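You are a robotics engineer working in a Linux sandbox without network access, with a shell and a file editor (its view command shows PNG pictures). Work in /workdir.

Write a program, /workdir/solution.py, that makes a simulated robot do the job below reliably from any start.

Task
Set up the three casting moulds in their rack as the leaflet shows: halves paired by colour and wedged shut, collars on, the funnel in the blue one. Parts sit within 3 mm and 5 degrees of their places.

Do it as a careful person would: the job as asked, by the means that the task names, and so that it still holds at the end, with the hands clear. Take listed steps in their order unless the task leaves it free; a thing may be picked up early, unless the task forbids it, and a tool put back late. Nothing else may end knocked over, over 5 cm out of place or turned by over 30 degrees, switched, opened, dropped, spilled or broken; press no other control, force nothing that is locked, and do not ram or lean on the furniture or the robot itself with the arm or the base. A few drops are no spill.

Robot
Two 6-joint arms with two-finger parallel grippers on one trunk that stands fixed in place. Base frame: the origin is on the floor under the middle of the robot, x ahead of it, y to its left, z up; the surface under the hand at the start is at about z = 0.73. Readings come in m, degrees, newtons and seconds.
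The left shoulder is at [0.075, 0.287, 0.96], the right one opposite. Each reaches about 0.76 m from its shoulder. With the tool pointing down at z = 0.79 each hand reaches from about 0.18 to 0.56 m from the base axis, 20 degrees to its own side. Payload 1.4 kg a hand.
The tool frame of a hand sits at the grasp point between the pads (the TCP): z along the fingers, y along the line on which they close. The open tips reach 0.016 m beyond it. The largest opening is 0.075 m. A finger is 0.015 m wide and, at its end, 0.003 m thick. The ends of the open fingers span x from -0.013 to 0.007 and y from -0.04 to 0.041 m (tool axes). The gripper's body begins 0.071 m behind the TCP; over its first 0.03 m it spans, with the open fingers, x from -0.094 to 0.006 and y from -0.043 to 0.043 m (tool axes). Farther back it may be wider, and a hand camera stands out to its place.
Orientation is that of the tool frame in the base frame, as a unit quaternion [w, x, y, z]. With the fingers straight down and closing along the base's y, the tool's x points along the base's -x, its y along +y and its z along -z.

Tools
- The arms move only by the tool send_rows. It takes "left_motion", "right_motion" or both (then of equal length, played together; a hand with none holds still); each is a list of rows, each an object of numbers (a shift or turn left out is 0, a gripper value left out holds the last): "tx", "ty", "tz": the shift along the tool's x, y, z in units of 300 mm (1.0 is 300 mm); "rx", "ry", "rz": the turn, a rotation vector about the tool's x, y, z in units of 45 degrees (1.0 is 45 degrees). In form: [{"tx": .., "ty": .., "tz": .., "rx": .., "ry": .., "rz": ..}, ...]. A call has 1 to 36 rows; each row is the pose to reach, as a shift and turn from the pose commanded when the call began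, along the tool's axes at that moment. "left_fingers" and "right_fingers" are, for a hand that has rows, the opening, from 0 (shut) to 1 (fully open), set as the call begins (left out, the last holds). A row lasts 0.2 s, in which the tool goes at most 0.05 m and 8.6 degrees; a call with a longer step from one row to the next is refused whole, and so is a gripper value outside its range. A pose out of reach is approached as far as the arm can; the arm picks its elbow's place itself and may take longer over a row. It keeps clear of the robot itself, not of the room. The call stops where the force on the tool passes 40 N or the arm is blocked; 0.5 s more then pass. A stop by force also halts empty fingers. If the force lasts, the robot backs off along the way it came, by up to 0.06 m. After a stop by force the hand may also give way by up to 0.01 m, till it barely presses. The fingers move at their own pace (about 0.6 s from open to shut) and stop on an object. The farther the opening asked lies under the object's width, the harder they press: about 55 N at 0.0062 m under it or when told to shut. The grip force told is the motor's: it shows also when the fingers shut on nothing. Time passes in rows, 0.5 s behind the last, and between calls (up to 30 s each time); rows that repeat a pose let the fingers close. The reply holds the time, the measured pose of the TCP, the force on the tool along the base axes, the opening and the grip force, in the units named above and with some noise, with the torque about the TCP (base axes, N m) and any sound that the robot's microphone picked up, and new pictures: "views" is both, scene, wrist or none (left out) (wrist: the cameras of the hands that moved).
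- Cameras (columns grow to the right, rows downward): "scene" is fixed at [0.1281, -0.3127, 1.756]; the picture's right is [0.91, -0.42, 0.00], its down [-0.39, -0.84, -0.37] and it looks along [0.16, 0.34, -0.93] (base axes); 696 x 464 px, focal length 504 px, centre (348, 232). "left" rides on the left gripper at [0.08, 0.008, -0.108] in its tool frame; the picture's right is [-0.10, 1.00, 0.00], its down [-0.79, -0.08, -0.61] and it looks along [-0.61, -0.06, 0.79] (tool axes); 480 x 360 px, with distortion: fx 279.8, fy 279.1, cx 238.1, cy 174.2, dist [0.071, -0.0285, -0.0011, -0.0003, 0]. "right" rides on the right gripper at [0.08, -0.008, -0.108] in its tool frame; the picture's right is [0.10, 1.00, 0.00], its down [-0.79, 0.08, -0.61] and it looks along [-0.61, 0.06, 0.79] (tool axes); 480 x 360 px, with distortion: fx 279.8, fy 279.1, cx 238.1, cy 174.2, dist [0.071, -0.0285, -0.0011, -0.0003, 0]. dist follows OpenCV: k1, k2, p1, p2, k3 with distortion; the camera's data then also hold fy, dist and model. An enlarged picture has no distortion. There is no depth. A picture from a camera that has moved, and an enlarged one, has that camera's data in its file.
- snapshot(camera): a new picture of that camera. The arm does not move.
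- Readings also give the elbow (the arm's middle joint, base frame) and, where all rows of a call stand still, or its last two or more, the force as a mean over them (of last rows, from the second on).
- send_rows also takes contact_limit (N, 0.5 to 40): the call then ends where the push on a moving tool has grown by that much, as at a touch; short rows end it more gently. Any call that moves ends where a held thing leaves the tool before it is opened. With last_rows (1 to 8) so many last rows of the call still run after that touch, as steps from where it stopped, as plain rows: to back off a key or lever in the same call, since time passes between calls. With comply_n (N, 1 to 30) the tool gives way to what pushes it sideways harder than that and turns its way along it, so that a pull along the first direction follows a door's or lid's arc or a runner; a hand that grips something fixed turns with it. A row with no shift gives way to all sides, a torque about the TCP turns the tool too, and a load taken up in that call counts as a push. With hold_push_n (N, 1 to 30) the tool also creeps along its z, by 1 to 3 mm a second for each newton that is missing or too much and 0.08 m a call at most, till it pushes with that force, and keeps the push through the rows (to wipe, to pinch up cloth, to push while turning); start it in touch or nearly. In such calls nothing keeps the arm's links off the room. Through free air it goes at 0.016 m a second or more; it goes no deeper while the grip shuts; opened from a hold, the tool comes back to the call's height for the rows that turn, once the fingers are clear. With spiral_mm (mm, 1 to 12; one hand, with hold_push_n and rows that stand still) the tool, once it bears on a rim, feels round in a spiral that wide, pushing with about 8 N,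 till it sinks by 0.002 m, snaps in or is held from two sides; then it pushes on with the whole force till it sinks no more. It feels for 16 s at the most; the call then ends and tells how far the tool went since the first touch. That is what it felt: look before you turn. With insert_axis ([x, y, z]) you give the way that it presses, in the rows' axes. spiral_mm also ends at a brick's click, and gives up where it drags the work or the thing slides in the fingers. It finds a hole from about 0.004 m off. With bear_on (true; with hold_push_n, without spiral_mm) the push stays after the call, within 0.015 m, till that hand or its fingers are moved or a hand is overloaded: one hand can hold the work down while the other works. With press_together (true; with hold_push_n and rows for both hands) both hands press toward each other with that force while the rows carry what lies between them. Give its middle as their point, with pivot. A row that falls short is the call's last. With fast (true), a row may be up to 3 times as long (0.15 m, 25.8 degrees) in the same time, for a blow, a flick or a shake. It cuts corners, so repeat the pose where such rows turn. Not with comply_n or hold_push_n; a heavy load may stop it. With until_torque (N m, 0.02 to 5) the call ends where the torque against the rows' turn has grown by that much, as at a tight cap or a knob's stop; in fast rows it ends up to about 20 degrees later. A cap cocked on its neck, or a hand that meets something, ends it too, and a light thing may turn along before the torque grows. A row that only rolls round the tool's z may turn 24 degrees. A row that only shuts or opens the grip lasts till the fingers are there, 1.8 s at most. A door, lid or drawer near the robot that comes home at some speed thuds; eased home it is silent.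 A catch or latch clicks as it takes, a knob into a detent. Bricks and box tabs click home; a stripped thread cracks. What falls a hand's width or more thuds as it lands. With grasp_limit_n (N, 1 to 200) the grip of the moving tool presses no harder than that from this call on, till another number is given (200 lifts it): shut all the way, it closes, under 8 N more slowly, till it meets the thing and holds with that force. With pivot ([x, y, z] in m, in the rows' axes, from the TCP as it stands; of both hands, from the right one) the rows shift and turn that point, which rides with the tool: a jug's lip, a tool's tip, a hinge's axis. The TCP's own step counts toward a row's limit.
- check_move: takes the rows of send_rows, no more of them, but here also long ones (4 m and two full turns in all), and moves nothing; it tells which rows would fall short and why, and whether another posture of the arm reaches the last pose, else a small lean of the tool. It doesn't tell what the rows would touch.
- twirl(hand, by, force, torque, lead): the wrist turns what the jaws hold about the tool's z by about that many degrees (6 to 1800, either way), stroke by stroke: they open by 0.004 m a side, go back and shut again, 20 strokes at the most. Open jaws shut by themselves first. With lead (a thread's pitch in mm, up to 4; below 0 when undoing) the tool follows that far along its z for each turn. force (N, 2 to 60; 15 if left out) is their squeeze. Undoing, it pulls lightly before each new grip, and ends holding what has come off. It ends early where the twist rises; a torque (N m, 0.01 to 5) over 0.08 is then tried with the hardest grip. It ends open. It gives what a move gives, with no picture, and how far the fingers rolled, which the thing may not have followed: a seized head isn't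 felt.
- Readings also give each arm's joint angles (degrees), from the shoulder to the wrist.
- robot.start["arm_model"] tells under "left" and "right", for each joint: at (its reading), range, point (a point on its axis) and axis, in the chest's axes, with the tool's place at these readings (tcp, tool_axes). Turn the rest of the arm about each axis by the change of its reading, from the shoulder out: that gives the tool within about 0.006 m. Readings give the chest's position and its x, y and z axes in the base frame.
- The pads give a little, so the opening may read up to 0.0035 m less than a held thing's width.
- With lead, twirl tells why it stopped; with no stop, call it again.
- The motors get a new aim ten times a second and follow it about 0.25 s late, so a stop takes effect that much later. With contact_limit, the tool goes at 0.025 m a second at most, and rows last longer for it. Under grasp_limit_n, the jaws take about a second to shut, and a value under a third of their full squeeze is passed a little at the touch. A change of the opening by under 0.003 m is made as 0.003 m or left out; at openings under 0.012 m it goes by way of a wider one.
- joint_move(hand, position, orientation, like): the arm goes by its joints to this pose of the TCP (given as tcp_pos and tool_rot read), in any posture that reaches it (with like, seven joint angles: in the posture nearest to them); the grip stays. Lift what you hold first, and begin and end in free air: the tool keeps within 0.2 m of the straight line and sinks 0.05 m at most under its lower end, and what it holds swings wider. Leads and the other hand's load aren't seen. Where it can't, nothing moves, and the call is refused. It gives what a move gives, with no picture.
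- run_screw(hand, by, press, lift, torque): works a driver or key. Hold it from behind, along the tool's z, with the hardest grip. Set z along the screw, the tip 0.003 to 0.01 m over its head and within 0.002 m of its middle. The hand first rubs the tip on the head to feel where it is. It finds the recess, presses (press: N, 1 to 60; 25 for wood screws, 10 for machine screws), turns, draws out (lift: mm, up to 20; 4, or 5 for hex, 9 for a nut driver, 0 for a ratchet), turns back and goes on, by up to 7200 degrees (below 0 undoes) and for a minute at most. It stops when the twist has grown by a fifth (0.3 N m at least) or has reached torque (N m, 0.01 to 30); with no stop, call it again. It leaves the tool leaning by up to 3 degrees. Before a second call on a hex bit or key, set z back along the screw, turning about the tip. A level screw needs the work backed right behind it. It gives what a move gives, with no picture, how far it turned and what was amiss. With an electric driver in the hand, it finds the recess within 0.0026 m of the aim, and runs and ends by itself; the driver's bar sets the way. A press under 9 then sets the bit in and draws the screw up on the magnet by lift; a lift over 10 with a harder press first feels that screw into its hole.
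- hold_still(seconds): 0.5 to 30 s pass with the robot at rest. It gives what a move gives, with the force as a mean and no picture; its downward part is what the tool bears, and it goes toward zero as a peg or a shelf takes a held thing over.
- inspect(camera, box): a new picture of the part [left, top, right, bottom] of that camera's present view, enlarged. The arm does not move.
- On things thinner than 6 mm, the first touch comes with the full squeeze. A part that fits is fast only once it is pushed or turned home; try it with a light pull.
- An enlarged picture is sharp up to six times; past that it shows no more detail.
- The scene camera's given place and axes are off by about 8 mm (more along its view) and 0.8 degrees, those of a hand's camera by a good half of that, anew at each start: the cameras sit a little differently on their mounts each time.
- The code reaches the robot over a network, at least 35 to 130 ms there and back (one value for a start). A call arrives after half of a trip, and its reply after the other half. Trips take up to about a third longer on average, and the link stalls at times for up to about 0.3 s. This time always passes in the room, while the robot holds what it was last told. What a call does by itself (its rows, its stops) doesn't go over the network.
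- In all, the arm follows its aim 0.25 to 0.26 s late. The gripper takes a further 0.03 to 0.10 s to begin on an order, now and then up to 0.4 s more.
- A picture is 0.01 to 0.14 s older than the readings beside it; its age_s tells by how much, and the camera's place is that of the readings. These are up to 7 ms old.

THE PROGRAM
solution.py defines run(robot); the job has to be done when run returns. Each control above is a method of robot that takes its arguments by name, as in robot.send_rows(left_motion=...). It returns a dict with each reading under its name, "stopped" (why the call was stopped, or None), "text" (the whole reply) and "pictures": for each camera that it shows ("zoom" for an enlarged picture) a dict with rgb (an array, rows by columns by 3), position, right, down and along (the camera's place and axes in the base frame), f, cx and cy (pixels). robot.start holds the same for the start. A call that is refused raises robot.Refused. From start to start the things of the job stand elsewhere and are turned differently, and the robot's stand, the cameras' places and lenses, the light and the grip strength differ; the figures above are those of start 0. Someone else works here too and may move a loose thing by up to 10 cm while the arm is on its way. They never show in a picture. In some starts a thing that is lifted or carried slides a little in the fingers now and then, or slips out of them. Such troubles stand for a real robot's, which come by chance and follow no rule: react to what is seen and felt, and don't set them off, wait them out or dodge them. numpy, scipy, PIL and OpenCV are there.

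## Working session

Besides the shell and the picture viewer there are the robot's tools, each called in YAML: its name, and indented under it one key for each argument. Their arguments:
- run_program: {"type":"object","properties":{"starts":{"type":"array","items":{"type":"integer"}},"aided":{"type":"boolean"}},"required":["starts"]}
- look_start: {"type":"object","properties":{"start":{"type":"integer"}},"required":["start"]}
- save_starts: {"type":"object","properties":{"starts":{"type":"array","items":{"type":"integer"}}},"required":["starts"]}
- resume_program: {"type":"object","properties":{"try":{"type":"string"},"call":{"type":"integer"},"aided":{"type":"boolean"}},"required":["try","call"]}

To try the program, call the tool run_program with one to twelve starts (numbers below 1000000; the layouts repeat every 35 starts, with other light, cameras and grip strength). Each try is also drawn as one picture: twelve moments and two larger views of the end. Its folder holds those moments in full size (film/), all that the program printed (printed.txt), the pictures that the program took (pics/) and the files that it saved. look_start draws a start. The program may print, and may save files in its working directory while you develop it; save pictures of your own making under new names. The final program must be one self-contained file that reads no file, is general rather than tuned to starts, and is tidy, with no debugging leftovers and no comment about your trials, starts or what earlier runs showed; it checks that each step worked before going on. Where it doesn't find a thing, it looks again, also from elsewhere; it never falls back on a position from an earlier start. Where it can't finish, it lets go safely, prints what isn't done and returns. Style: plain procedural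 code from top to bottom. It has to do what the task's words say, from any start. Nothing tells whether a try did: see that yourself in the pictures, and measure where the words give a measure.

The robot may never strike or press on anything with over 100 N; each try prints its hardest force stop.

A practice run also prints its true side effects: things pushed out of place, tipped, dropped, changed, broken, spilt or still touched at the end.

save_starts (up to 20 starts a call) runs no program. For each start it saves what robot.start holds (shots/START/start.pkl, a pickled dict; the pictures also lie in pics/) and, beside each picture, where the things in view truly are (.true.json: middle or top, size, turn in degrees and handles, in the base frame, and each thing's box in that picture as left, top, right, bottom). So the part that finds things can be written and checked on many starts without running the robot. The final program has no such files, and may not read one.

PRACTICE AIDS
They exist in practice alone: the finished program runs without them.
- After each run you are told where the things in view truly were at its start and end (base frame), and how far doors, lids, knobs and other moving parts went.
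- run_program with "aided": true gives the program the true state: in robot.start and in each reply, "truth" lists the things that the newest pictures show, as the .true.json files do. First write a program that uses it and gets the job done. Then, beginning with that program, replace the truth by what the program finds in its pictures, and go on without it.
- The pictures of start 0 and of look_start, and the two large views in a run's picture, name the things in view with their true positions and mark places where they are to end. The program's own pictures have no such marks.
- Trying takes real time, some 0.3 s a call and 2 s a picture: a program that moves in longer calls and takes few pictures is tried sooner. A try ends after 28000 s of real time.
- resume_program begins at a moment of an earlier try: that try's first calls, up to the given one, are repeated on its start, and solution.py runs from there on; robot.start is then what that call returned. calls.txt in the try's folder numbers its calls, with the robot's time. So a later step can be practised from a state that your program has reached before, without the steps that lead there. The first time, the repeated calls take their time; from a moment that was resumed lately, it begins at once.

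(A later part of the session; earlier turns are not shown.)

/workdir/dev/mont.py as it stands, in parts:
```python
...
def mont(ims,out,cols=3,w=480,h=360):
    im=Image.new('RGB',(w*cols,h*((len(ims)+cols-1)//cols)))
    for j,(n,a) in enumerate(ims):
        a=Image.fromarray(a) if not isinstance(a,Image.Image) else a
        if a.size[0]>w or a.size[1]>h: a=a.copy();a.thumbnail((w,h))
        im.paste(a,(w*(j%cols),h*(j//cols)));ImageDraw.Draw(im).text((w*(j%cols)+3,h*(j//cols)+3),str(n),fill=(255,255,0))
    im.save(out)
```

```bash
cd /workdir && cat dev/cal.py && cat dev/mont.py && cat tmp/tab.py
```

```text
# offline geometry calibration helpers
exec(open('/workdir/dev/base0.py').read())
exec(open('/workdir/dev/mont.py').read())
import cv2
from scipy.optimize import least_squares
def view(p,h=None):
    K=dict(p);K['T']=pose(np.c_[p['right'],p['down'],p['along']],p['position'])
    K['T'][:3,:3]=Ro.from_matrix(K['T'][:3,:3]).as_matrix()
    K['im']=cv2.GaussianBlur(p['rgb'].astype(np.float32),(0,0),0.8);return K
def proj(K,T,P):
    v=(P-T[:3,3])@T[:3,:3];x=v[:,0]/v[:,2];y=v[:,1]/v[:,2]
    if 'dist' in K:
        k1,k2,p1,p2,k3=K['dist'];r=x*x+y*y;r=np.minimum(r,1.3);g=1+k1*r+k2*r*r
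        x,y=x*g+2*p1*x*y+p2*(r+2*x*x),y*g+p1*(r+2*y*y)+2*p2*x*y
    return np.c_[x*K['f']+K['cx']-.5,y*K.get('fy',K['f'])+K['cy']-.5],v[:,2]
def prism(poly,y0,y1):
    # polygon in (x,z), ccw, extruded along y; returns edges (a,b,n1,n2), planes
    poly=np.array(poly,float);n=len(poly);E=[];N=[]
    for i in range(n):
        d=poly[(i+1)%n]-poly[i];N.append(np.array([d[1],0,-d[0]])/np.linalg.norm(d))
    V=lambda i,y:np.array([poly[i%n][0],y,poly[i%n][1]])
    Y=np.array([0,1.,0])
    for i in range(n):
        E+=[(V(i,y0),V(i,y1),N[i],N[i-1]),(V(i,y0),V(i+1,y0),N[i],-Y),(V(i,y1),V(i+1,y1),N[i],Y)]
    pl=[np.r_[N[i],-N[i]@V(i,0)] for i in range(n)]+[np.r_[Y,-y1],np.r_[-Y,y0]]
    return E,np.array(pl)
def box(x0,x1,y0,y1,z0,z1): return prism([(x0,z0),(x1,z0),(x1,z1),(x0,z1)],y0,y1)
def decal(pts,n):
    pts=np.array(pts,float);n=np.array(n,float);return [(pts[i],pts[(i+1)%len(pts)],n,n) for i in range(len(pts))],None
def hidden(planes,P,c):
    d=c-P;a=P@planes[:,:3].T+planes[:,3]+0.0004;b=d@planes[:,:3].T
    with np.errstate(all='ignore'): t=-a/b
    lo=np.where(b<0,t,0).max(1);hi=np.where(b>0,t,1).min(1)
    return np.maximum(lo,0)<np.minimum(hi,1)
def samples(parts,counts=None,sp=0.004):
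    E=[e for p in parts for e in p[0]]
    if counts is None: counts=[max(1,int(np.linalg.norm(e[1]-e[0])/sp)) for e in E]
    A=np.array(E);idx=np.repeat(np.arange(len(E)),counts);s=np.concatenate([(np.arange(c)+1)/(c+1) for c in counts])[:,None]
    A=A[idx];return A[:,0]*(1-s)+A[:,1]*s,(A[:,1]-A[:,0])/np.linalg.norm(A[:,1]-A[:,0],axis=1)[:,None],A[:,2],A[:,3],counts
def match(K,T,parts,S,rad,thr=3):
    P,t,n1,n2,_=S;c=T[:3,3];v=c-P;v/=np.linalg.norm(v,axis=1)[:,None]
    a,b=(n1*v).sum(1),(n2*v).sum(1)
    vis=(np.maximum(a,b)>0.12)&(np.minimum(abs(a),abs(b))>0.1)
    for p in parts:
        if p[1] is not None: vis&=~hidden(p[1],P,c)
    uv,z=proj(K,T,P);H,W=K['im'].shape[:2]
    vis&=(z>0.03)&(uv[:,0]>4)&(uv[:,0]<W-5)&(uv[:,1]>4)&(uv[:,1]<H-7)
    i=np.where(vis)[0]
    if len(i)==0: return i,np.zeros((0,2)),np.zeros((0,2))
    d=proj(K,T,P[i]+t[i]*1e-4)[0]-uv[i];d/=np.linalg.norm(d,axis=1)[:,None];n=np.c_[-d[:,1],d[:,0]]
    o=np.arange(-rad-2,rad+3)
    pr=0
    for s in (-3,-1.5,0,1.5,3):
        q=(uv[i][:,None]+o[None,:,None]*n[:,None]+s*d[:,None]).astype(np.float32)
        pr=pr+cv2.remap(K['im'],q[...,0],q[...,1],cv2.INTER_LINEAR,borderMode=cv2.BORDER_REPLICATE)/5
    g=np.linalg.norm(pr[:,2:]-pr[:,:-2],axis=2)/2
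    pk=(g[:,1:-1]>=g[:,:-2])&(g[:,1:-1]>g[:,2:])
    sc=np.where(pk,np.minimum(g[:,1:-1],12)*np.exp(-(o[2:-2]/rad)**2),0);k=sc.argmax(1);r=np.arange(len(i))
    g0,g1,g2=g[r,k],g[r,k+1],g[r,k+2];off=o[k+2]+0.5*(g0-g2)/np.minimum(g0-2*g1+g2,-1e-6)
    good=(sc[r,k]>0)&(g1>thr)
    return i[good],(uv[i]+off[:,None]*n)[good],n[good]
def moved(T,x): return pose(rot(x[:3])@T[:3,:3],rot(x[:3])@T[:3,3]+x[3:6])
def draw(K,T,parts,S,sc=2):
    P,t,n1,n2,_=S;c=T[:3,3];v=c-P
    vis=np.maximum((n1*v).sum(1),(n2*v).sum(1))>0
    for p in parts:
        if p[1] is not None: vis&=~hidden(p[1],P,c)
    uv,z=proj(K,T,P[vis]);im=cv2.resize(K['rgb'],None,fx=sc,fy=sc,interpolation=cv2.INTER_CUBIC)
    for u in uv[z>0.03]:
        if abs(u).max()<5000: cv2.circle(im,(int((u[0]+.5)*sc*8-4),int((u[1]+.5)*sc*8-4)),8,(255,0,255),-1,cv2.LINE_AA,3)
    return im
def joint(views,model,par,free,rads=(12,8,5,3,3,2),verbose=True,sp=.003,sig=(.05,.01)):
    # views: list of (K,Tcam in model frame); refines poses and the free parameters
    par=dict(par);Ts=[T for K,T in views];T0=list(Ts)
    for rad in rads:
        parts=model(**par);S=samples(parts,sp=sp);J=[];R=[];nv=len(views)
        dP=[(samples(model(**{**par,f:par[f]+1e-5}),S[4])[0]-S[0])/1e-5 for f in free]
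        for j,(K,_) in enumerate(views):
            i,m,n=match(K,Ts[j],parts,S,rad);uv=proj(K,Ts[j],S[0][i])[0]
            A=np.zeros((len(i),6*nv+len(free)))
            for k in range(6): A[:,6*j+k]=((proj(K,moved(Ts[j],np.eye(6)[k]*1e-5),S[0][i])[0]-uv)*n).sum(1)/1e-5
            for k in range(len(free)): A[:,6*nv+k]=((proj(K,Ts[j],S[0][i]+dP[k][i]*1e-5)[0]-uv)*n).sum(1)/1e-5
            J.append(A);R.append(((m-uv)*n).sum(1))
        J=np.vstack(J);R=np.concatenate(R);x=np.zeros(J.shape[1]);pri=np.r_[np.tile([1/sig[0]**2]*3+[1/sig[1]**2]*3,nv),[1/.001**2]*len(free)]*(3 if rad>4 else .3)
        for it in range(8):
            w=1/(1+((R-J@x)/max(.6,rad/4))**2)**2
            x=np.linalg.solve((J.T*w)@J+np.diag(pri),(J.T*w)@R)
        Ts=[moved(Ts[j],x[6*j:6*j+6]) for j in range(nv)]
        for k,f in enumerate(free): par[f]+=x[6*nv+k]
    if verbose: print({f:round(float(par[f])*1000,2) for f in free},'n',len(R),'med',np.median(abs(R-J@x)))
    return par,Ts
def pics(run,idx=None):
    st,log=pickle.load(open(f'/workdir/runs/{run}/log.pkl','rb'))
    return {i:view(list(l[3]['pictures'].values())[0]) for i,l in enumerate(log) if l[3].get('pictures') and (idx is None or i in idx)}
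def rack(tb=.018,tw=.02,hf=.06,ft=.02,fb=.0265,hb=.07,x0=-.056,x1=.056,L=.155,pitch=.1,pw=.025,p0=-.054,p1=-.039,ri=.031,ro=.037,rh=.026,r0=-.028,r1=.034,f0=.025,f1=.05):
    P=[box(x0,x1,-L,L,0,tb),box(x1-tw,x1,-L,L,tb,hb),prism([(x0,tb),(x0+fb,tb),(x0+ft,hf),(x0,hf)],-L,L)]
    for c in (-pitch,0,pitch):
        P+=[decal([(p0,c-pw,hf),(p1,c-pw,hf),(p1,c+pw,hf),(p0,c+pw,hf)],(0,0,1)),decal([(x0,c-pw,f0),(x0,c+pw,f0),(x0,c+pw,f1),(x0,c-pw,f1)],(-1,0,0)),box(r0,r1,c+ri,c+ro,tb,rh),box(r0,r1,c-ro,c-ri,tb,rh)]
    return P
def defaults(f):
    import inspect
    return {k:v.default for k,v in inspect.signature(f).parameters.items()}
def coarse(K,T,parts,S,rad=70,sig=2.5):
    P,t,n1,n2,_=S;c=T[:3,3];v=c-P
    vis=np.maximum((n1*v).sum(1),(n2*v).sum(1))>0
    for p in parts:
        if p[1] is not None: vis&=~hidden(p[1],P,c)
    P=P[vis];t=t[vis];uv,z=proj(K,T,P);d=proj(K,T,P+t*1e-4)[0]-uv;d/=np.linalg.norm(d,axis=1)[:,None];n=np.c_[-d[:,1],d[:,0]]
    k=np.random.RandomState(0).permutation(len(P))[:500];uv=uv[k];n=n[k]
    im=cv2.GaussianBlur(np.log(K['im']+15),(0,0),sig);gx=cv2.Sobel(im,-1,1,0);gy=cv2.Sobel(im,-1,0,1);H,W=im.shape[:2]
    best=(-1,0,0)
    for a in range(-rad,rad+1,2):
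        b=np.arange(-rad,rad+1,2);x=np.round(uv[:,0]+a).astype(int)[None]+0*b[:,None];y=np.round(uv[:,1][None]+b[:,None]).astype(int)
        o=(x>=0)&(x<W)&(y>=0)&(y<H);x=x*o;y=y*o
        s=(np.minimum(np.linalg.norm(gx[y,x]*n[:,:1]+gy[y,x]*n[:,1:],axis=2),.5)*o).sum(1)
        if s.max()>best[0]: best=(s.max(),a,b[s.argmax()])
    uv0=uv.mean(0);r0=np.r_[(uv0-[K['cx'],K['cy']])/K['f'],1];r1=r0+[best[1]/K['f'],best[2]/K['f'],0]
    w=np.cross(r1,r0)/np.linalg.norm(r0)/np.linalg.norm(r1)
    return pose(T[:3,:3]@rot(w),T[:3,3])
def tagged(run):
    st,log=pickle.load(open(f'/workdir/runs/{run}/log.pkl','rb'))
    return [(l[3]['tag'],view(l[3]['pictures']['zoom'])) for l in log if isinstance(l[3].get('tag'),dict)]
RUNS=['008_start%d'%s for s in (10,6,17,4,18,25)]
def arc(c,r,z,a0,a1,n1,n2,n=16):
    # n1,n2: (radial, axial) normals
    E=[];a=np.radians(np.linspace(a0,a1,n+1));P=lambda t:np.array([c[0]+r*np.cos(t),c[1]+r*np.sin(t),z])
    for u,v in zip(a,a[1:]):
        m=(u+v)/2;N=lambda q:np.array([q[0]*np.cos(m),q[0]*np.sin(m),q[1]])/np.hypot(*q);k=1/np.cos((v-u)/2);mid=np.array([c[0],c[1],z])
        E.append((mid+(P(u)-mid)*k,mid+(P(v)-mid)*k,N(n1),N(n2)))
    return E,None
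def half(t=.028,w=.029,h=.085,r=.014,sw=.0275,s0=.001,s1=.0085,b0=.069,b1=.083,xc=0.):
    # back face at x=0, cavity toward +x
    E,pl=box(0,t,-w,w,0,h);out=[]
    for e in E:
        if abs(e[0][0]-t)<1e-9 and abs(e[1][0]-t)<1e-9 and e[0][2]>h-1e-9 and e[1][2]>h-1e-9:
            out+=[(np.array([t,-w,h]),np.array([t,-r,h]),e[2],e[3]),(np.array([t,r,h]),np.array([t,w,h]),e[2],e[3])]
        else: out.append(e)
    return [(out,pl),arc((t+xc,0),r,h,95,265,(0,1),(-1,.1)),decal([(s0,-sw,h),(s1,-sw,h),(s1,sw,h),(s0,sw,h)],(0,0,1)),decal([(0,-sw,b0),(0,sw,b0),(0,sw,b1),(0,-sw,b1)],(-1,0,0))]
def wedge(t1=.018,t0=.007,w=.02,h=.07,xo=0.):
    # flat face at x=0 facing +x
    return [prism([(-t0+xo,0),(xo,0),(0,h),(-t1,h)],-w,w)]
def collar(R=.0195,h=.026,ri=.012,z1=.009,rb=.012):
    return [arc((0,0),R,h,0,360,(0,1),(1,0),36),arc((0,0),ri,h,0,360,(0,1),(-1,.2),24),arc((0,0),R,z1,0,360,(0,-1),(1,0),36),arc((0,0),rb,0,0,360,(0,-1),(1,0),24)]
def funnel(R=.028,h=.06,ri=.025,z1=.048,rf=.015,f1=.021,f0=.018,rb=.0065):
    return [arc((0,0),R,h,0,360,(0,1),(1,0),36),arc((0,0),ri,h,0,360,(0,1),(-1,0),36),arc((0,0),R,z1,0,360,(1,-.7),(1,0),36),arc((0,0),rf,f1,0,360,(0,1),(1,0),24),arc((0,0),rf,f0,0,360,(0,-1),(1,0),24),arc((0,0),rb,0,0,360,(0,-1),(1,0),12)]
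RK=dict(tb=.020,tw=.0215,hf=.062,ft=.0205,fb=.0265,hb=.07,pitch=.1,pw=.025,p0=-.054,p1=-.040,ri=.0305,ro=.0375,rh=.032,r0=-.025,r1=.034,f0=.031,f1=.052)
def holder(a0=-.171,a1=-.166,c0=-.153,c1=-.148,hh=.024,hl=.11,bx0=-.209,bx1=.121,**k):
    return [box(a0,a1,-hl,hl,0,hh),box(c0,c1,-hl,hl,0,hh),box(bx0,bx1,-.42,.42,-.012,0)]+[prism([(-.161,0),(-.154,0),(-.154,.07),(-.172,.07)],c-.02,c+.02) for c in (-.075,0,.075)]
def static(a0=-.171,a1=-.166,c0=-.153,c1=-.148,hh=.024,hl=.11,bx0=-.209,bx1=.121,tb=.020,tw=.0215,hf=.062,ft=.0205,fb=.0265,hb=.07,pitch=.1,pw=.025,p0=-.054,p1=-.040,ri=.0305,ro=.0375,rh=.032,r0=-.025,r1=.034,f0=.031,f1=.052):
    k=dict(locals());return holder(**k)+rack(**{f:k[f] for f in RK})
def rackT(run):
    st,log=pickle.load(open(f'/workdir/runs/{run}/log.pkl','rb'))
    t=[t for t in st['truth'] if t['name']=='casting rack'][0]
    return pose(rz(t['yaw']+90),[*t['centre'][:2],.742])
import pickle,sys
from PIL import Image,ImageDraw
def mont(ims,out,cols=3,w=480,h=360):
    im=Image.new('RGB',(w*cols,h*((len(ims)+cols-1)//cols)))
    for j,(n,a) in enumerate(ims):
        a=Image.fromarray(a) if not isinstance(a,Image.Image) else a
        if a.size[0]>w or a.size[1]>h: a=a.copy();a.thumbnail((w,h))
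        im.paste(a,(w*(j%cols),h*(j//cols)));ImageDraw.Draw(im).text((w*(j%cols)+3,h*(j//cols)+3),str(n),fill=(255,255,0))
    im.save(out)
import pickle,json,numpy as np
for s in range(24,35):
    d=pickle.load(open(f'shots/{s}/start.pkl','rb'))
    t={}
    for c in ('scene','left','right'):
        for x in json.load(open(f'shots/{s}/pics/000_{c}.true.json'))['things']:
            t[(x['name'],tuple(x['centre']))]=x
    t=list(t.values())
    r=[x for x in t if x['name']=='casting rack'];r=r[0] if r else {'centre':[0,0],'yaw':0}
    lf=[x for x in t if 'leaflet' in x['name']]
    print(s,'rack',r['centre'][:2],r['yaw'],'leaf',[(l['centre'][:2],l['yaw']) for l in lf],'n',len(t), 'cam',np.round(d['pictures']['scene']['position'],2))
    o=''
    for x in sorted(t,key=lambda x:x['name']):
        if x['name'].startswith('casting'): continue
        n=x['name'][0].upper() if 'half' in x['name'] else x['name'].split()[1][0]
        o+=' %s(%.0f,%.0f,%.0f%s)'%(n,x['centre'][0]*1000,x['centre'][1]*1000,x['yaw'],(' T%d z%.0f'%(x['tilt'],x['foot_top_z'][0]*1000) if x['tilt'] or abs(x['foot_top_z'][0]-.742)>.0005 else ''))
    print('   ',o)
```

View /workdir/start0/pics/000_scene.png

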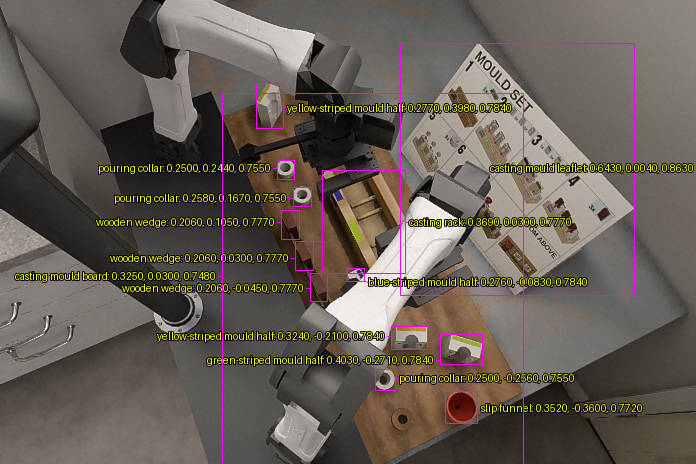

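```bash
cd /workdir && sed -i 's/range(24,35)/range(0,35)/' tmp/tab.py && python tmp/tab.py | cut -c1-420; cat shots/8/pics/000_scene.true.json | head -c 2500; cat dev/e4.py
```

```text
0 rack [0.369, 0.03] -90.0 leaf [([0.643, 0.004], -81.0)] n 16 cam [ 0.13 -0.31  1.76]
     B(438,233,79) B(276,-83,-89) G(392,352,-159) G(403,-271,-42) c(250,244,-77) c(258,167,140) c(250,-256,-115) f(352,-360,59) w(206,105,-90) w(206,30,-90) w(206,-45,-90) Y(277,398,41) Y(324,-210,-27)
1 rack [0.459, -0.063] -135.0 leaf [([0.595, -0.319], -138.0)] n 16 cam [0.49 0.72 1.54]
     B(736,140,-45) B(339,-277,115) G(482,133,-85) G(223,-299,-107) c(684,211,154) c(564,232,-64) c(281,-88,-115) f(242,-215,115 T65 z712) w(397,105,-135) w(344,52,-135) w(291,-1,-135) Y(655,150,120) Y(284,-365,17)
2 rack [0.369, 0.03] -90.0 leaf [([0.612, 0.105], -92.0)] n 16 cam [-0.4  -0.82  2.18]
     B(320,414,-42) B(475,-252,85) G(402,358,-133) G(376,-163,-158) c(262,291,-111) c(246,174,162) c(292,-200,124) f(250,-335,-90 T0 z743) w(206,105,-90) w(206,30,-90) w(206,-45,-90) Y(353,273,-111) Y(327,-353,38)
3 rack [0.369, 0.18] -90.0 leaf [([0.642, 0.082], -90.0)] n 16 cam [-0.22 -0.73  2.22]
     B(293,582,133) B(249,20,135) G(364,464,65) G(468,62,-171) c(265,514,170) c(266,376,75) c(334,-52,-131) f(296,-130,87) w(206,255,-90) w(206,180,-90) w(206,105,-90) Y(267,139,83) Y(360,-201,18)
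4 rack [0.469, 0.28] -90.0 leaf [] n 15 cam [0.25 0.91 1.57]
     B(498,536,83) B(367,120,-53) G(355,448,154) G(438,56,-87) c(394,662,-92) c(401,583,-167) c(355,40,-90) f(408,-101,-127 T65 z712) w(306,355,-90) w(306,280,-90) w(306,205,-90) Y(484,658,147) Y(570,102,65)
5 rack [0.369, 0.08] -90.0 leaf [([0.642, 0.078], -82.0)] n 16 cam [ 0.15 -0.23  1.73]
     B(451,359,20) B(439,-141,30) G(258,115,180) G(473,-36,68) c(243,381,140) c(304,311,-124) c(344,-137,-84) f(287,-293,169) w(206,155,-90) w(206,80,-90) w(206,5,-90) Y(468,114,-69) Y(458,-254,163)
6 rack [0.369, 0.03] -90.0 leaf [([0.651, 0.101], -79.0)] n 16 cam [ 0.26 -0.77  1.23]
     B(444,388,177) B(371,-314,-87) G(253,398,-33) G(362,-214,78) c(338,335,-19) c(280,259,-62) c(300,-250,-79) f(250,-335,-90 T0 z743) w(206,105,-90) w(232,39,-113) w(231,-127,-1 T81 z732) Y(368,266,-139) Y(471,-5,105)
7 rack [0.369, 0.13] -90.0 leaf [([0.647, 0.106], -90.0)] n 16 cam [-0.33 -0.71  2.23]
     B(402,392,81) B(457,-176,80) G(382,520,-41) G(342,-144,135) c(257,471,84) c(243,306,-142) c(288,-76,-179) f(351,-250,-158) w(206,205,-90) w(206,130,-90) w(206,55,-90) Y(353,350,-90) Y(437,-90,90)
8 rack [0.369, 0.08] -90.0 leaf [([0.617, -0.057], -90.0)] n 16 cam [ 0.05 -0.71  1.23]
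     B(321,305,-84) B(396,-239,142) G(370,425,85) G(264,113,171) c(280,399,-37) c(248,314,-136) c(260,-111,-150) f(296,-247,-49 T65 z722) w(206,155,-90) w(206,80,-90) w(206,5,-90) Y(566,359,117 T90 z727) Y(469,-83,87)
9 rack [0.369, 0.08] -90.0 leaf [([0.652, 0.087], -83.0)] n 16 cam [ 0.21 -0.59  1.5 ]
     B(380,368,-116) B(411,-272,-59) G(260,165,-173) G(362,-121,-168) c(290,415,-17) c(262,260,-78) c(277,-130,163) f(251,-247,-126) w(206,155,-90) w(206,80,-90) w(206,5,-90) Y(477,367,-19) Y(243,-55,-20)
10 rack [0.369, 0.08] -90.0 leaf [([0.604, 0.081], -90.0)] n 16 cam [ 0.1  -0.83  1.07]
     B(562,422,-73 T90 z730) B(335,-245,155) G(255,238,-139) G(324,-123,-151) c(267,466,118) c(255,300,-90) c(237,-137,167) f(339,-320,77) w(206,155,-90) w(206,80,-90) w(206,5,-90) Y(465,191,70) Y(454,-182,-158)
11 rack [0.369, 0.13] -90.0 leaf [([0.648, 0.091], -90.0)] n 16 cam [ 0.09 -0.09  1.78]
     B(281,390,24) B(325,-72,118) G(341,501,71) G(447,-166,-4) c(275,488,92) c(266,299,-64) c(255,-110,-90) f(330,-253,-85) w(206,205,-90) w(206,130,-90) w(206,55,-90) Y(267,219,87) Y(474,-95,96)
12 rack [0.369, 0.13] -90.0 leaf [([0.64, 0.179], -100.0)] n 16 cam [0.01 0.02 1.47]
     B(266,199,-13) B(449,-203,-62) G(324,538,-78) G(342,-191,-180) c(293,442,98) c(263,269,3) c(299,-82,142) f(268,-182,174) w(206,205,-90) w(206,130,-90) w(206,55,-90) Y(368,388,58) Y(373,-115,-161)
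13 rack [0.369, 0.13] -90.0 leaf [([0.654, 0.107], -92.0)] n 16 cam [-0.38 -1.17  1.71]
     B(272,259,117) B(344,-134,121) G(407,523,157) G(482,68,-89) c(302,499,-113) c(271,353,83) c(350,-66,-1) f(329,-249,24) w(206,205,-90) w(206,130,-90) w(206,55,-90) Y(357,372,178) Y(413,-236,73)
14 rack [0.369, 0.08] -90.0 leaf [([0.636, 0.111], -93.0)] n 16 cam [-0.55 -1.58  1.93]
     B(436,358,5) B(331,-177,-159) G(470,125,4) G(266,79,127) c(282,364,5) c(259,190,-144) c(304,-113,162) f(251,-232,7) w(206,155,-90) w(206,80,-90) w(224,-77,46 T81 z732) Y(311,278,1) Y(426,-198,-170)
15 rack [0.369, 0.03] -90.0 leaf [([0.629, -0.035], -88.0)] n 16 cam [ 0.12 -0.3   1.77]
     B(304,439,-82) B(243,-204,-150) G(255,153,96) G(425,-298,59) c(345,338,-176) c(275,259,-118) c(239,-289,-37) f(300,-372,151) w(206,105,-90) w(206,30,-90) w(206,-45,-90) Y(466,55,-97) Y(373,-221,-84)
16 rack [0.369, 0.18] -90.0 leaf [([0.632, 0.27], -89.0)] n 16 cam [-0.09 -0.44  1.92]
     B(356,574,-94) B(355,-176,-14) G(266,582,-89) G(247,-109,113) c(297,511,105) c(298,402,86) c(267,38,114) f(250,-185,-90 T0 z743) w(225,326,98 T81 z732) w(206,180,-90) w(206,105,-90) Y(410,449,112) Y(472,224,-63)
17 rack [0.369, 0.18] -90.0 leaf [([0.643, 0.088], -90.0)] n 16 cam [ 0.09 -0.66  1.17]
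     B(471,275,126) B(339,-96,0) G(427,453,-100) G(467,91,-73) c(353,567,-148) c(276,431,-42) c(341,-19,11) f(290,-208,174) w(206,255,-90) w(248,236,-1 T81 z732) w(206,105,-90) Y(258,303,-174) Y(388,-164,-164)
18 rack [0.53, -0.063] -135.0 leaf [] n 15 cam [0.12 0.1  1.83]
     B(463,34,33) B(275,-342,60) G(798,174,-74) G(421,-427,-150 T90 z730) c(751,274,-32) c(634,157,-21) c(327,-120,-116) f(245,-262,159) w(522,80,35 T81 z732) w(414,52,-135) w(361,-1,-135) Y(712,70,86) Y(546,-180,43)
19 rack [0.469, 0.28] -90.0 leaf [] n 15 cam [-0.06  0.88  1.4 ]
     B(567,489,-159) B(506,-32,82) G(459,510,24) G(367,285,87) c(373,608,-169) c(373,420,100) c(398,80,-102) f(419,-105,-149) w(306,355,-90) w(306,280,-90) w(306,205,-90) Y(347,486,30) Y(367,173,41)
20 rack [0.369, 0.18] -90.0 leaf [([0.638, 0.261], -92.0)] n 16 cam [-0.07  0.81  1.49]
     B(472,165,-63) B(242,10,167) G(261,266,140) G(369,-25,162) c(295,519,-162) c(262,422,-10) c(232,-119,87) f(347,-208,63) w(206,255,-90) w(206,180,-90) w(206,105,-90) Y(362,566,-99) Y(491,-103,41)
21 rack [0.369, 0.08] -90.0 leaf [([0.628, 0.016], -88.0)] n 16 cam [ 0.12 -0.24  1.76]
     B(461,396,-95) B(276,-210,160) G(385,479,-68) G(463,-216,-48) c(283,449,132) c(335,344,87) c(254,-129,-148) f(309,-300,-149) w(206,155,-90) w(206,80,-90) w(206,5,-90) Y(454,288,161) Y(367,-143,-100)
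22 rack [0.369, 0.08] -90.0 leaf [([0.616, 0.084], -87.0)] n 15 cam [-0.83 -2.21  2.04]
     B(259,147,-80) B(383,-296,-63) G(422,360,-78) G(341,-211,82) c(346,410,-30) c(258,389,60) c(251,-126,95) f(300,-311,-62) k(380,-240,-90 T0 z577) k(380,-300,-90 T0 z577) Y(436,294,1) Y(442,-223,176)
23 rack [0.369, 0.08] -90.0 leaf [([0.636, 0.084], -89.0)] n 16 cam [-0.27 -0.72  2.26]
     B(410,458,-27) B(372,-144,-179) G(382,364,59) G(441,-204,27) c(284,419,57) c(255,300,-90) c(255,-160,-90) f(285,-299,-156) w(206,155,-90) w(206,80,-90) w(240,-64,-59 T81 z732) Y(257,195,-79) Y(473,-120,123)
24 rack [0, 0] 0 leaf [] n 13 cam [0.04 0.18 1.87]
     B(491,679,-14) B(590,-16,134) G(578,565,-103) G(479,-22,-156) c(387,613,-143) c(393,519,35) c(375,78,-173) f(392,-38,-88 T65 z715) w(306,355,-90) w(306,280,-90) w(359,167,-30 T81 z732) Y(369,439,-45) Y(451,-129,2)
25 rack [0.369, 0.08] -90.0 leaf [([0.641, 0.157], -82.0)] n 16 cam [ 0.21 -0.66  1.42]
     B(435,402,11) B(387,-217,-164) G(477,226,91) G(332,-146,48) c(251,437,15) c(255,300,-90) c(264,-222,87) f(350,-299,-89) w(267,208,99 T81 z732) w(206,80,-90) w(242,16,0 T81 z732) Y(404,293,-177) Y(446,-143,-19)
26 rack [0.53, 0.008] -135.0 leaf [] n 15 cam [-0.97  0.09  1.86]
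     B(678,34,-132) B(319,-292,-36) G(810,167,145) G(365,-139,45) c(709,302,95) c(571,196,-106) c(230,-144,-80) f(229,-245,131) w(467,176,-135) w(438,97,-135 T55 z733) w(361,70,-135) Y(784,289,-149) Y(387,-208,-99)
27 rack [0.369, 0.13] -90.0 leaf [([0.657, 0.112], -90.0)] n 16 cam [0.02 0.01 1.48]
     B(426,492,-9) B(488,-149,-178) G(249,261,-19) G(445,-211,-105) c(265,430,-90) c(256,321,179) c(301,-131,132) f(293,-228,-34) w(206,205,-90) w(206,130,-90) w(206,55,-90) Y(454,331,-36) Y(378,-270,43)
28 rack [0.369, 0.08] -90.0 leaf [([0.641, 0.089], -88.0)] n 16 cam [ 0.12 -0.28  1.79]
     B(331,371,131) B(437,-207,-141) G(560,374,149 T90 z730) G(364,-314,57) c(236,396,0) c(238,221,-87) c(244,-98,46) f(287,-305,-78) w(206,155,-90) w(206,80,-90) w(206,5,-90) Y(473,70,117) Y(426,-126,-35)
29 rack [0.469, 0.28] -90.0 leaf [] n 15 cam [-0.01  0.15  1.88]
     B(545,596,156) B(475,73,-110) G(561,399,-102) G(546,-57,-156) c(401,666,-133) c(380,523,-99) c(338,109,-114) f(361,-44,-134) w(306,355,-90) w(306,280,-90) w(306,205,-90) Y(517,529,-177) Y(461,-111,-78)
30 rack [0.369, 0.03] -90.0 leaf [([0.659, 0.025], -80.0)] n 16 cam [ 0.2  -0.99  1.51]
     B(492,303,114) B(240,-143,57) G(348,432,119) G(462,-110,-97) c(332,336,104) c(237,229,151) c(255,-210,-90) f(275,-287,-132) w(206,105,-90) w(206,30,-90) w(206,-45,-90) Y(343,229,9) Y(379,-202,-160)
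31 rack [0.369, 0.03] -90.0 leaf [([0.651, 0.077], -97.0)] n 16 cam [-0.02 -0.76  1.22]
     B(490,290,98) B(487,-248,43) G(413,348,-98) G(238,-111,-85) c(309,344,-34) c(242,182,64) c(281,-250,125) f(284,-359,109) w(206,105,-90) w(206,30,-90) w(206,-45,-90) Y(358,432,144) Y(385,-350,26)
32 rack [0.369, 0.18] -90.0 leaf [([0.642, 0.226], -84.0)] n 16 cam [ 0.09 -0.09  1.78]
     B(254,492,-126) B(391,-190,47) G(259,198,-13) G(270,283,120) c(290,584,-48) c(260,423,-92) c(336,-50,-5) f(311,-127,73) w(206,255,-90) w(206,180,-90) w(206,105,-90) Y(328,449,-46) Y(261,7,57)
33 rack [0.369, 0.13] -90.0 leaf [([0.622, 0.16], -89.0)] n 16 cam [-0.21 -0.78  2.23]
     B(473,421,-149) B(346,-139,-67) G(330,475,-63) G(423,-233,170) c(243,512,-147) c(280,371,-146) c(240,-58,-74) f(298,-183,131 T68 z718) w(206,205,-90) w(206,130,-90) w(206,55,-90) Y(368,387,35) Y(405,-66,-14)
34 rack [0, 0] 0 leaf [] n 13 cam [-0.04 -0.29  1.72]
     B(546,573,71) B(506,34,140) G(460,655,96) G(444,-103,-79) c(389,667,101) c(355,500,-90) c(353,66,81) f(352,-37,-116) w(340,423,-91 T81 z732) w(306,280,-90) w(306,205,-90) Y(441,554,157) Y(431,82,-4)
{"time_s": 0.0, "things": [{"name": "blue-striped mould half", "centre": [0.321, 0.305, 0.784], "size": [0.058, 0.031, 0.085], "yaw": -84.0, "tilt": 0, "foot_top_z": [0.742, 0.827], "box": [276, 141, 304, 198]}, {"name": "blue-striped mould half", "centre": [0.396, -0.239, 0.784], "size": [0.058, 0.031, 0.085], "yaw": 142.0, "tilt": 0, "foot_top_z": [0.742, 0.827], "box": [459, 306, 526, 394]}, {"name": "wooden wedge", "centre": [0.206, 0.155, 0.777], "size": [0.04, 0.018, 0.07], "yaw": -90.0, "tilt": 0, "foot_top_z": [0.742, 0.812], "box": [232, 195, 251, 245]}, {"name": "pouring collar", "centre": [0.28, 0.399, 0.755], "size": [0.039, 0.039, 0.026], "yaw": -37.0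, "tilt": 0, "foot_top_z": [0.742, 0.768], "box": [244, 159, 265, 178]}, {"name": "green-striped mould half", "centre": [0.37, 0.425, 0.784], "size": [0.058, 0.031, 0.085], "yaw": 85.0, "tilt": 0, "foot_top_z": [0.742, 0.827], "box": [286, 118, 307, 170]}, {"name": "green-striped mould half", "centre": [0.264, 0.113, 0.784], "size": [0.058, 0.031, 0.085], "yaw": 171.0, "tilt": 0, "foot_top_z": [0.742, 0.827], "box": [265, 193, 309, 255]}, {"name": "wooden wedge", "centre": [0.206, 0.08, 0.777], "size": [0.04, 0.018, 0.07], "yaw": -90.0, "tilt": 0, "foot_top_z": [0.742, 0.812], "box": [243, 216, 263, 273]}, {"name": "pouring collar", "centre": [0.248, 0.314, 0.755], "size": [0.039, 0.039, 0.026], "yaw": -136.0, "tilt": 0, "foot_top_z": [0.742, 0.768], "box": [236, 178, 259, 199]}, {"name": "yellow-striped mould half", "centre": [0.566, 0.359, 0.744], "size": [0.058, 0.031, 0.085], "yaw": 117.0, "tilt": 90, "foot_top_z": [0.727, 0.762], "box": [377, 147, 428, 181]}, {"name": "yellow-striped mould half", "centre": [0.469, -0.083, 0.784], "size": [0.058, 0.031, 0.085], "yaw": 87.0, "tilt": 0, "foot_top_z": [0.742, 0.827], "box": [454, 228, 500, 307]}, {"name": "wooden wedge", "centre": [0.206, 0.005, 0.777], "size": [0.04, 0.018, 0.07], "yaw": -90.0, "tilt": 0, "foot_top_z": [0.742, 0.812], "box": [255, 241, 278, 302]}, {"name": "pouring collar", "centre": [0.26, -0.111, 0.755], "size": [0.039, 0.039, 0.026], "yaw": -150.0, "tilt": 0, "foot_top_z": [0.742, 0.768], "box": [318, 310, 351, 342]}, {"name": "slip funnel", "centre": [0.296, -0.247, 0.76], "size": [0.056, 0.056, 0.06], "yaw": -49.0, "tilt": 65, "foot_top_z": [0.722, 0.798], "box": [391, 353, 445, 422]}, {"name": "casting rack", "centre": [0.369, 0.08, 0.777], "size": [0.31, 0.112, 0.07], "yaw": -90.0, "tilt": 0, "foot_top_z":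 [0.742, 0.812],def zoomat(A,p,tg,size,tag):
    v=np.array(tg)-p['position'];z=v@p['along']
    u=p['cx']+p['f']*(v@p['right'])/z;w=p['cy']+p['f']*(v@p['down'])/z;s=max(39,p['f']*size/z/2)
    if not(0<u<696 and 0<w<464):return
    r=A.call('inspect',camera='scene',box=[int(max(0,u-s*1.5)),int(max(0,w-s)),int(min(696,u+s*1.5)),int(min(464,w+s))])
    r['tag']=tag
def run(robot):
    A=Arm(robot);p=robot.start['pictures']['scene']
    t=[t for t in robot.start['truth'] if t['name']=='casting rack'][0]
    B=pose(rz(t['yaw']+90),[*t['centre'][:2],.742])
    park=np.array([-50.,-20,100,80,90,0])
    for h in SG: jgo(A,h,fk(h,park))
    r=A.call('snapshot',camera='scene')
    zoomat(A,p,t['centre'],.3,t)
    for s in (-1,1): zoomat(A,p,np.array(t['centre'])+rz(t['yaw'])@[s*.1,0,0],.13,t)
    zoomat(A,p,(B@[-.163,0,.02,1])[:3],.22,dict(t,name='holder'))
    rs=np.random.RandomState(1)
    for h in SG:
        jgo(A,h,fk(h,np.array([25.,-15,105,80,90,25])),hold=2,views='wrist')
        n=0
        for k in range(3000):
            R=rz(rs.uniform(-130,130))@ry(rs.uniform(-25,35))@rx(rs.uniform(-20,20))@DOWN
            C=camT(h);d=R@C[:3,:3]@np.array([0,-.3,1]);d/=np.linalg.norm(d)
            T=pose(R,(B@[-.03,rs.uniform(-.08,.08),.04,1])[:3]-d*rs.uniform(.22,.36)-R@C[:3,3])
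            if not ok(h,T,4) or d[2]>-.7: continue
            Ts=jpath(h,ik(h,A.cmd[h]),ik(h,T))
            def safe(T):
                P=np.array([[0,0,.016,1],[.1,0,-.11,1],[-.095,.05,-.055,1],[-.095,-.05,-.055,1],[-.09,0,-.18,1]])@T.T
                Q=P@inv(B).T
                return (P[:,2]>.88).all() and ((P[:,0]>.2)|(P[:,2]>.96)).all() and ((Q[:,0]<.14)|(P[:,2]>1.03)).all() and (np.hypot(P[:,0]+.05,P[:,1])>.1).all()
            if not all(safe(x) for x in Ts): continue
            r=play(A,h,Ts,hold=2,views='wrist');n+=1
            if 'out of reach' in r['text'] or n==16: break
        jgo(A,h,fk(h,np.array([0.,-15,105,80,90,0])));jgo(A,h,fk(h,park))
    A.save()
```

```bash
cd /workdir && ls runs/002_start1 runs/004_start8/pics runs/005_start0/pics | head -60; ls runs/009_start10/pics | head -50; cat tmp/g9.py; cat tmp/g10.py
```

```text
runs/002_start1:
pics

runs/004_start8/pics:
000_left.json
000_left.png
000_right.json
000_right.png
000_scene.json
000_scene.png
001_zoom.json
001_zoom.png
002_zoom.json
002_zoom.png
003_zoom.json
003_zoom.png
004_zoom.json
004_zoom.png
005_zoom.json
005_zoom.png
006_zoom.json
006_zoom.png
007_zoom.json
007_zoom.png
008_zoom.json
008_zoom.png
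009_zoom.json
009_zoom.png

runs/005_start0/pics:
000_left.json
000_left.png
000_right.json
000_right.png
000_scene.json
000_scene.png
001_scene.json
001_scene.png
002_left.json
002_left.png
003_zoom.json
003_zoom.png
004_left.json
004_left.png
005_zoom.json
005_zoom.png
006_left.json
006_left.png
000_left.json
000_left.png
000_right.json
000_right.png
000_scene.json
000_scene.png
004_scene.json
004_scene.png
005_zoom.json
005_zoom.png
006_zoom.json
006_zoom.png
007_zoom.json
007_zoom.png
008_zoom.json
008_zoom.png
009_left.json
009_left.png
010_left.json
010_left.png
012_left.json
012_left.png
013_left.json
013_left.png
015_left.json
015_left.png
017_left.json
017_left.png
018_left.json
018_left.png
019_left.json
019_left.png
021_left.json
021_left.png
022_left.json
022_left.png
024_left.json
024_left.png
025_left.json
025_left.png
027_left.json
027_left.png
028_left.json
028_left.png
030_left.json
030_left.png
032_left.json
032_left.png
033_left.json
033_left.png
exec(open('tmp/g8.py').read().split('out=[]')[0])
out=pickle.load(open('tmp/startfit.pkl','rb'))
col={};
for s,h,B,sc,T,med in out:
    if sc<350 or med>.36: continue
    d=pickle.load(open(f'shots/{s}/start.pkl','rb'));K=view(d['pictures'][h]);C=B@T
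    def add(n,P,N=(0,0,1)):
        P=np.array(P,float);uv,z=proj(K,C,P[None,:3]);u,v=np.round(uv[0]).astype(int)
        w=C[:3,3]-P[:3]
        if z[0]>0 and 3<u<476 and 3<v<122 and w@N/np.linalg.norm(w)>.35: col.setdefault(n,[]).append(np.r_[K['im'][v-1:v+2,u-1:u+2].mean((0,1)),s,h=='left'])
    for y,n in ((.1,'blue'),(0,'green'),(-.1,'yellow')): add('p'+n,B@[-.047,y,.062,1]);add('f'+n,B@[-.056,y,.041,1],-B[:3,0]);add('rack',B@[-.047,y+.04,.062,1]);add('rack',B@[.045,y,.07,1]);add('rackside',B@[-.056,y+.04,.041,1],-B[:3,0]);add('rackside',B@[.034,y,.05,1],-B[:3,0])
    for y in (-.3,-.2,-.1,0,.1,.2,.3): add('board',B@[-.1,y,0,1]);add('table',B@[.14,y,-.012,1])
    for t in truth(s):
        if t['tilt']: continue
        O=pose(rz(t['yaw']+90),[*t['centre'][:2],.742])
        if 'half' in t['name']:
            O=O@pose(rz(180),[.0155,0,0]);n=t['name'].split('-')[0]
            add('s'+n,O@[.005,0,.085,1]);add('f'+n,O@[0,0,.076,1],-O[:3,0]);add('white',O@[.02,.02,.085,1]);add('wside',O@[0,0,.04,1],-O[:3,0]);add('wside',O@[.014,.029,.04,1],O[:3,1]);add('wside',O@[.014,-.029,.04,1],-O[:3,1])
        if 'wedge' in t['name']: add('wedge',O@[0,0,.07,1]);add('wedges',O@[.009,0,.05,1],O[:3,0]);add('wedges',O@[-.006,0,.05,1],-O[:3,0])
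        if 'funnel' in t['name']: add('funnel',O@[0.01,0,.055,1])
im=np.full((900,1100,3),255,np.uint8)
cs=dict(board=(150,90,30),rack=(220,180,100),rackside=(220,120,160),table=(0,160,200),white=(0,0,0),wside=(130,130,130),wedge=(140,0,140),wedges=(255,0,255),funnel=(255,0,0))
for n,c in col.items():
    c=np.array(c);a=np.log((c[:,0]+8)/(c[:,1]+8));b=np.log((c[:,2]+8)/(c[:,1]+8))
    print(n,len(c),np.percentile(a,[5,50,95]).round(2),np.percentile(b,[5,50,95]).round(2),np.percentile(c[:,:3].max(1),[5,50,95]).round())
    k=cs.get(n) or dict(blue=(0,0,255),green=(0,200,0),yellow=(255,200,0))[n[1:]]
    for x,y in zip(a,b): cv2.circle(im,(int(400+x*500),int(300-y*280)),3,k,-1 if n[0]!='f' else 1)
for x in np.arange(-.5,1.5,.25): cv2.line(im,(int(400+x*500),0),(int(400+x*500),900),(200,200,200))
for y in np.arange(-2,1.1,.25): cv2.line(im,(0,int(300-y*280)),(1100,int(300-y*280)),(200,200,200))
Image.fromarray(im).save('tmp/a.png')
exec(open('dev/cal.py').read())
data=pickle.load(open('tmp/err.pkl','rb'))
def M(x): return pose(rot(x[:3]),x[3:6])
for (run,h),D in data.items():
    D=[d for d in D if d['med']<.33 and d['n']>500]
    if len(D)<6: continue
    for mode in ('joint','rotTCP','both'):
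        def f(x,pr=True):
            o=[]
            for d in D:
                T=fk(h,d['q']+np.degrees(x[:6])*(mode!='rotTCP'))
                if mode!='joint':
                    T2=fk(h,d['q']+np.degrees(x[12:18]));T=pose(T2[:3,:3]@d['Tr'][:3,:3].T@T[:3,:3],T[:3,3])
                C=T@inv(d['Tr'])@d['Cr']@M(x[6:12]);L=pose(np.eye(3),[0,-.07,.25]);E=inv(C@L)@d['C']@L
                o.append(np.r_[np.degrees(rvec(E[:3,:3]))/.3,E[:3,3]*1000])
            return np.r_[np.ravel(o),x[:6]/.05,x[6:9]/.006,x[9:12]/.003,x[12:]/.05] if pr else np.array(o)
        r=least_squares(f,np.zeros(18),loss='soft_l1');o=f(r.x,False)
        print(run,h,len(D),mode,'rms deg',(np.sqrt((o[:,:3]**2).mean())*.3).round(2),'mm',np.sqrt((o[:,3:]**2).mean()).round(2),'dq',np.degrees(r.x[:6]).round(1),np.degrees(r.x[12:]).round(1),'cam',np.degrees(r.x[6:9]).round(1),(r.x[9:12]*1000).round(1))
```

```bash
cd /workdir && python -c "
exec(open('dev/mont.py').read())
import glob
fs=sorted(glob.glob('runs/004_start8/pics/00[1-9]_zoom.png'))
mont([(f[-12:],Image.open(f)) for f in fs[:6]],'tmp/a.png',3,464,310)
fs=sorted(glob.glob('runs/009_start10/pics/*_left.png'))
mont([(f[-12:],Image.open(f)) for f in fs[:6]],'tmp/b.png',3,480,360)
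"
```

```text
(no output)
```

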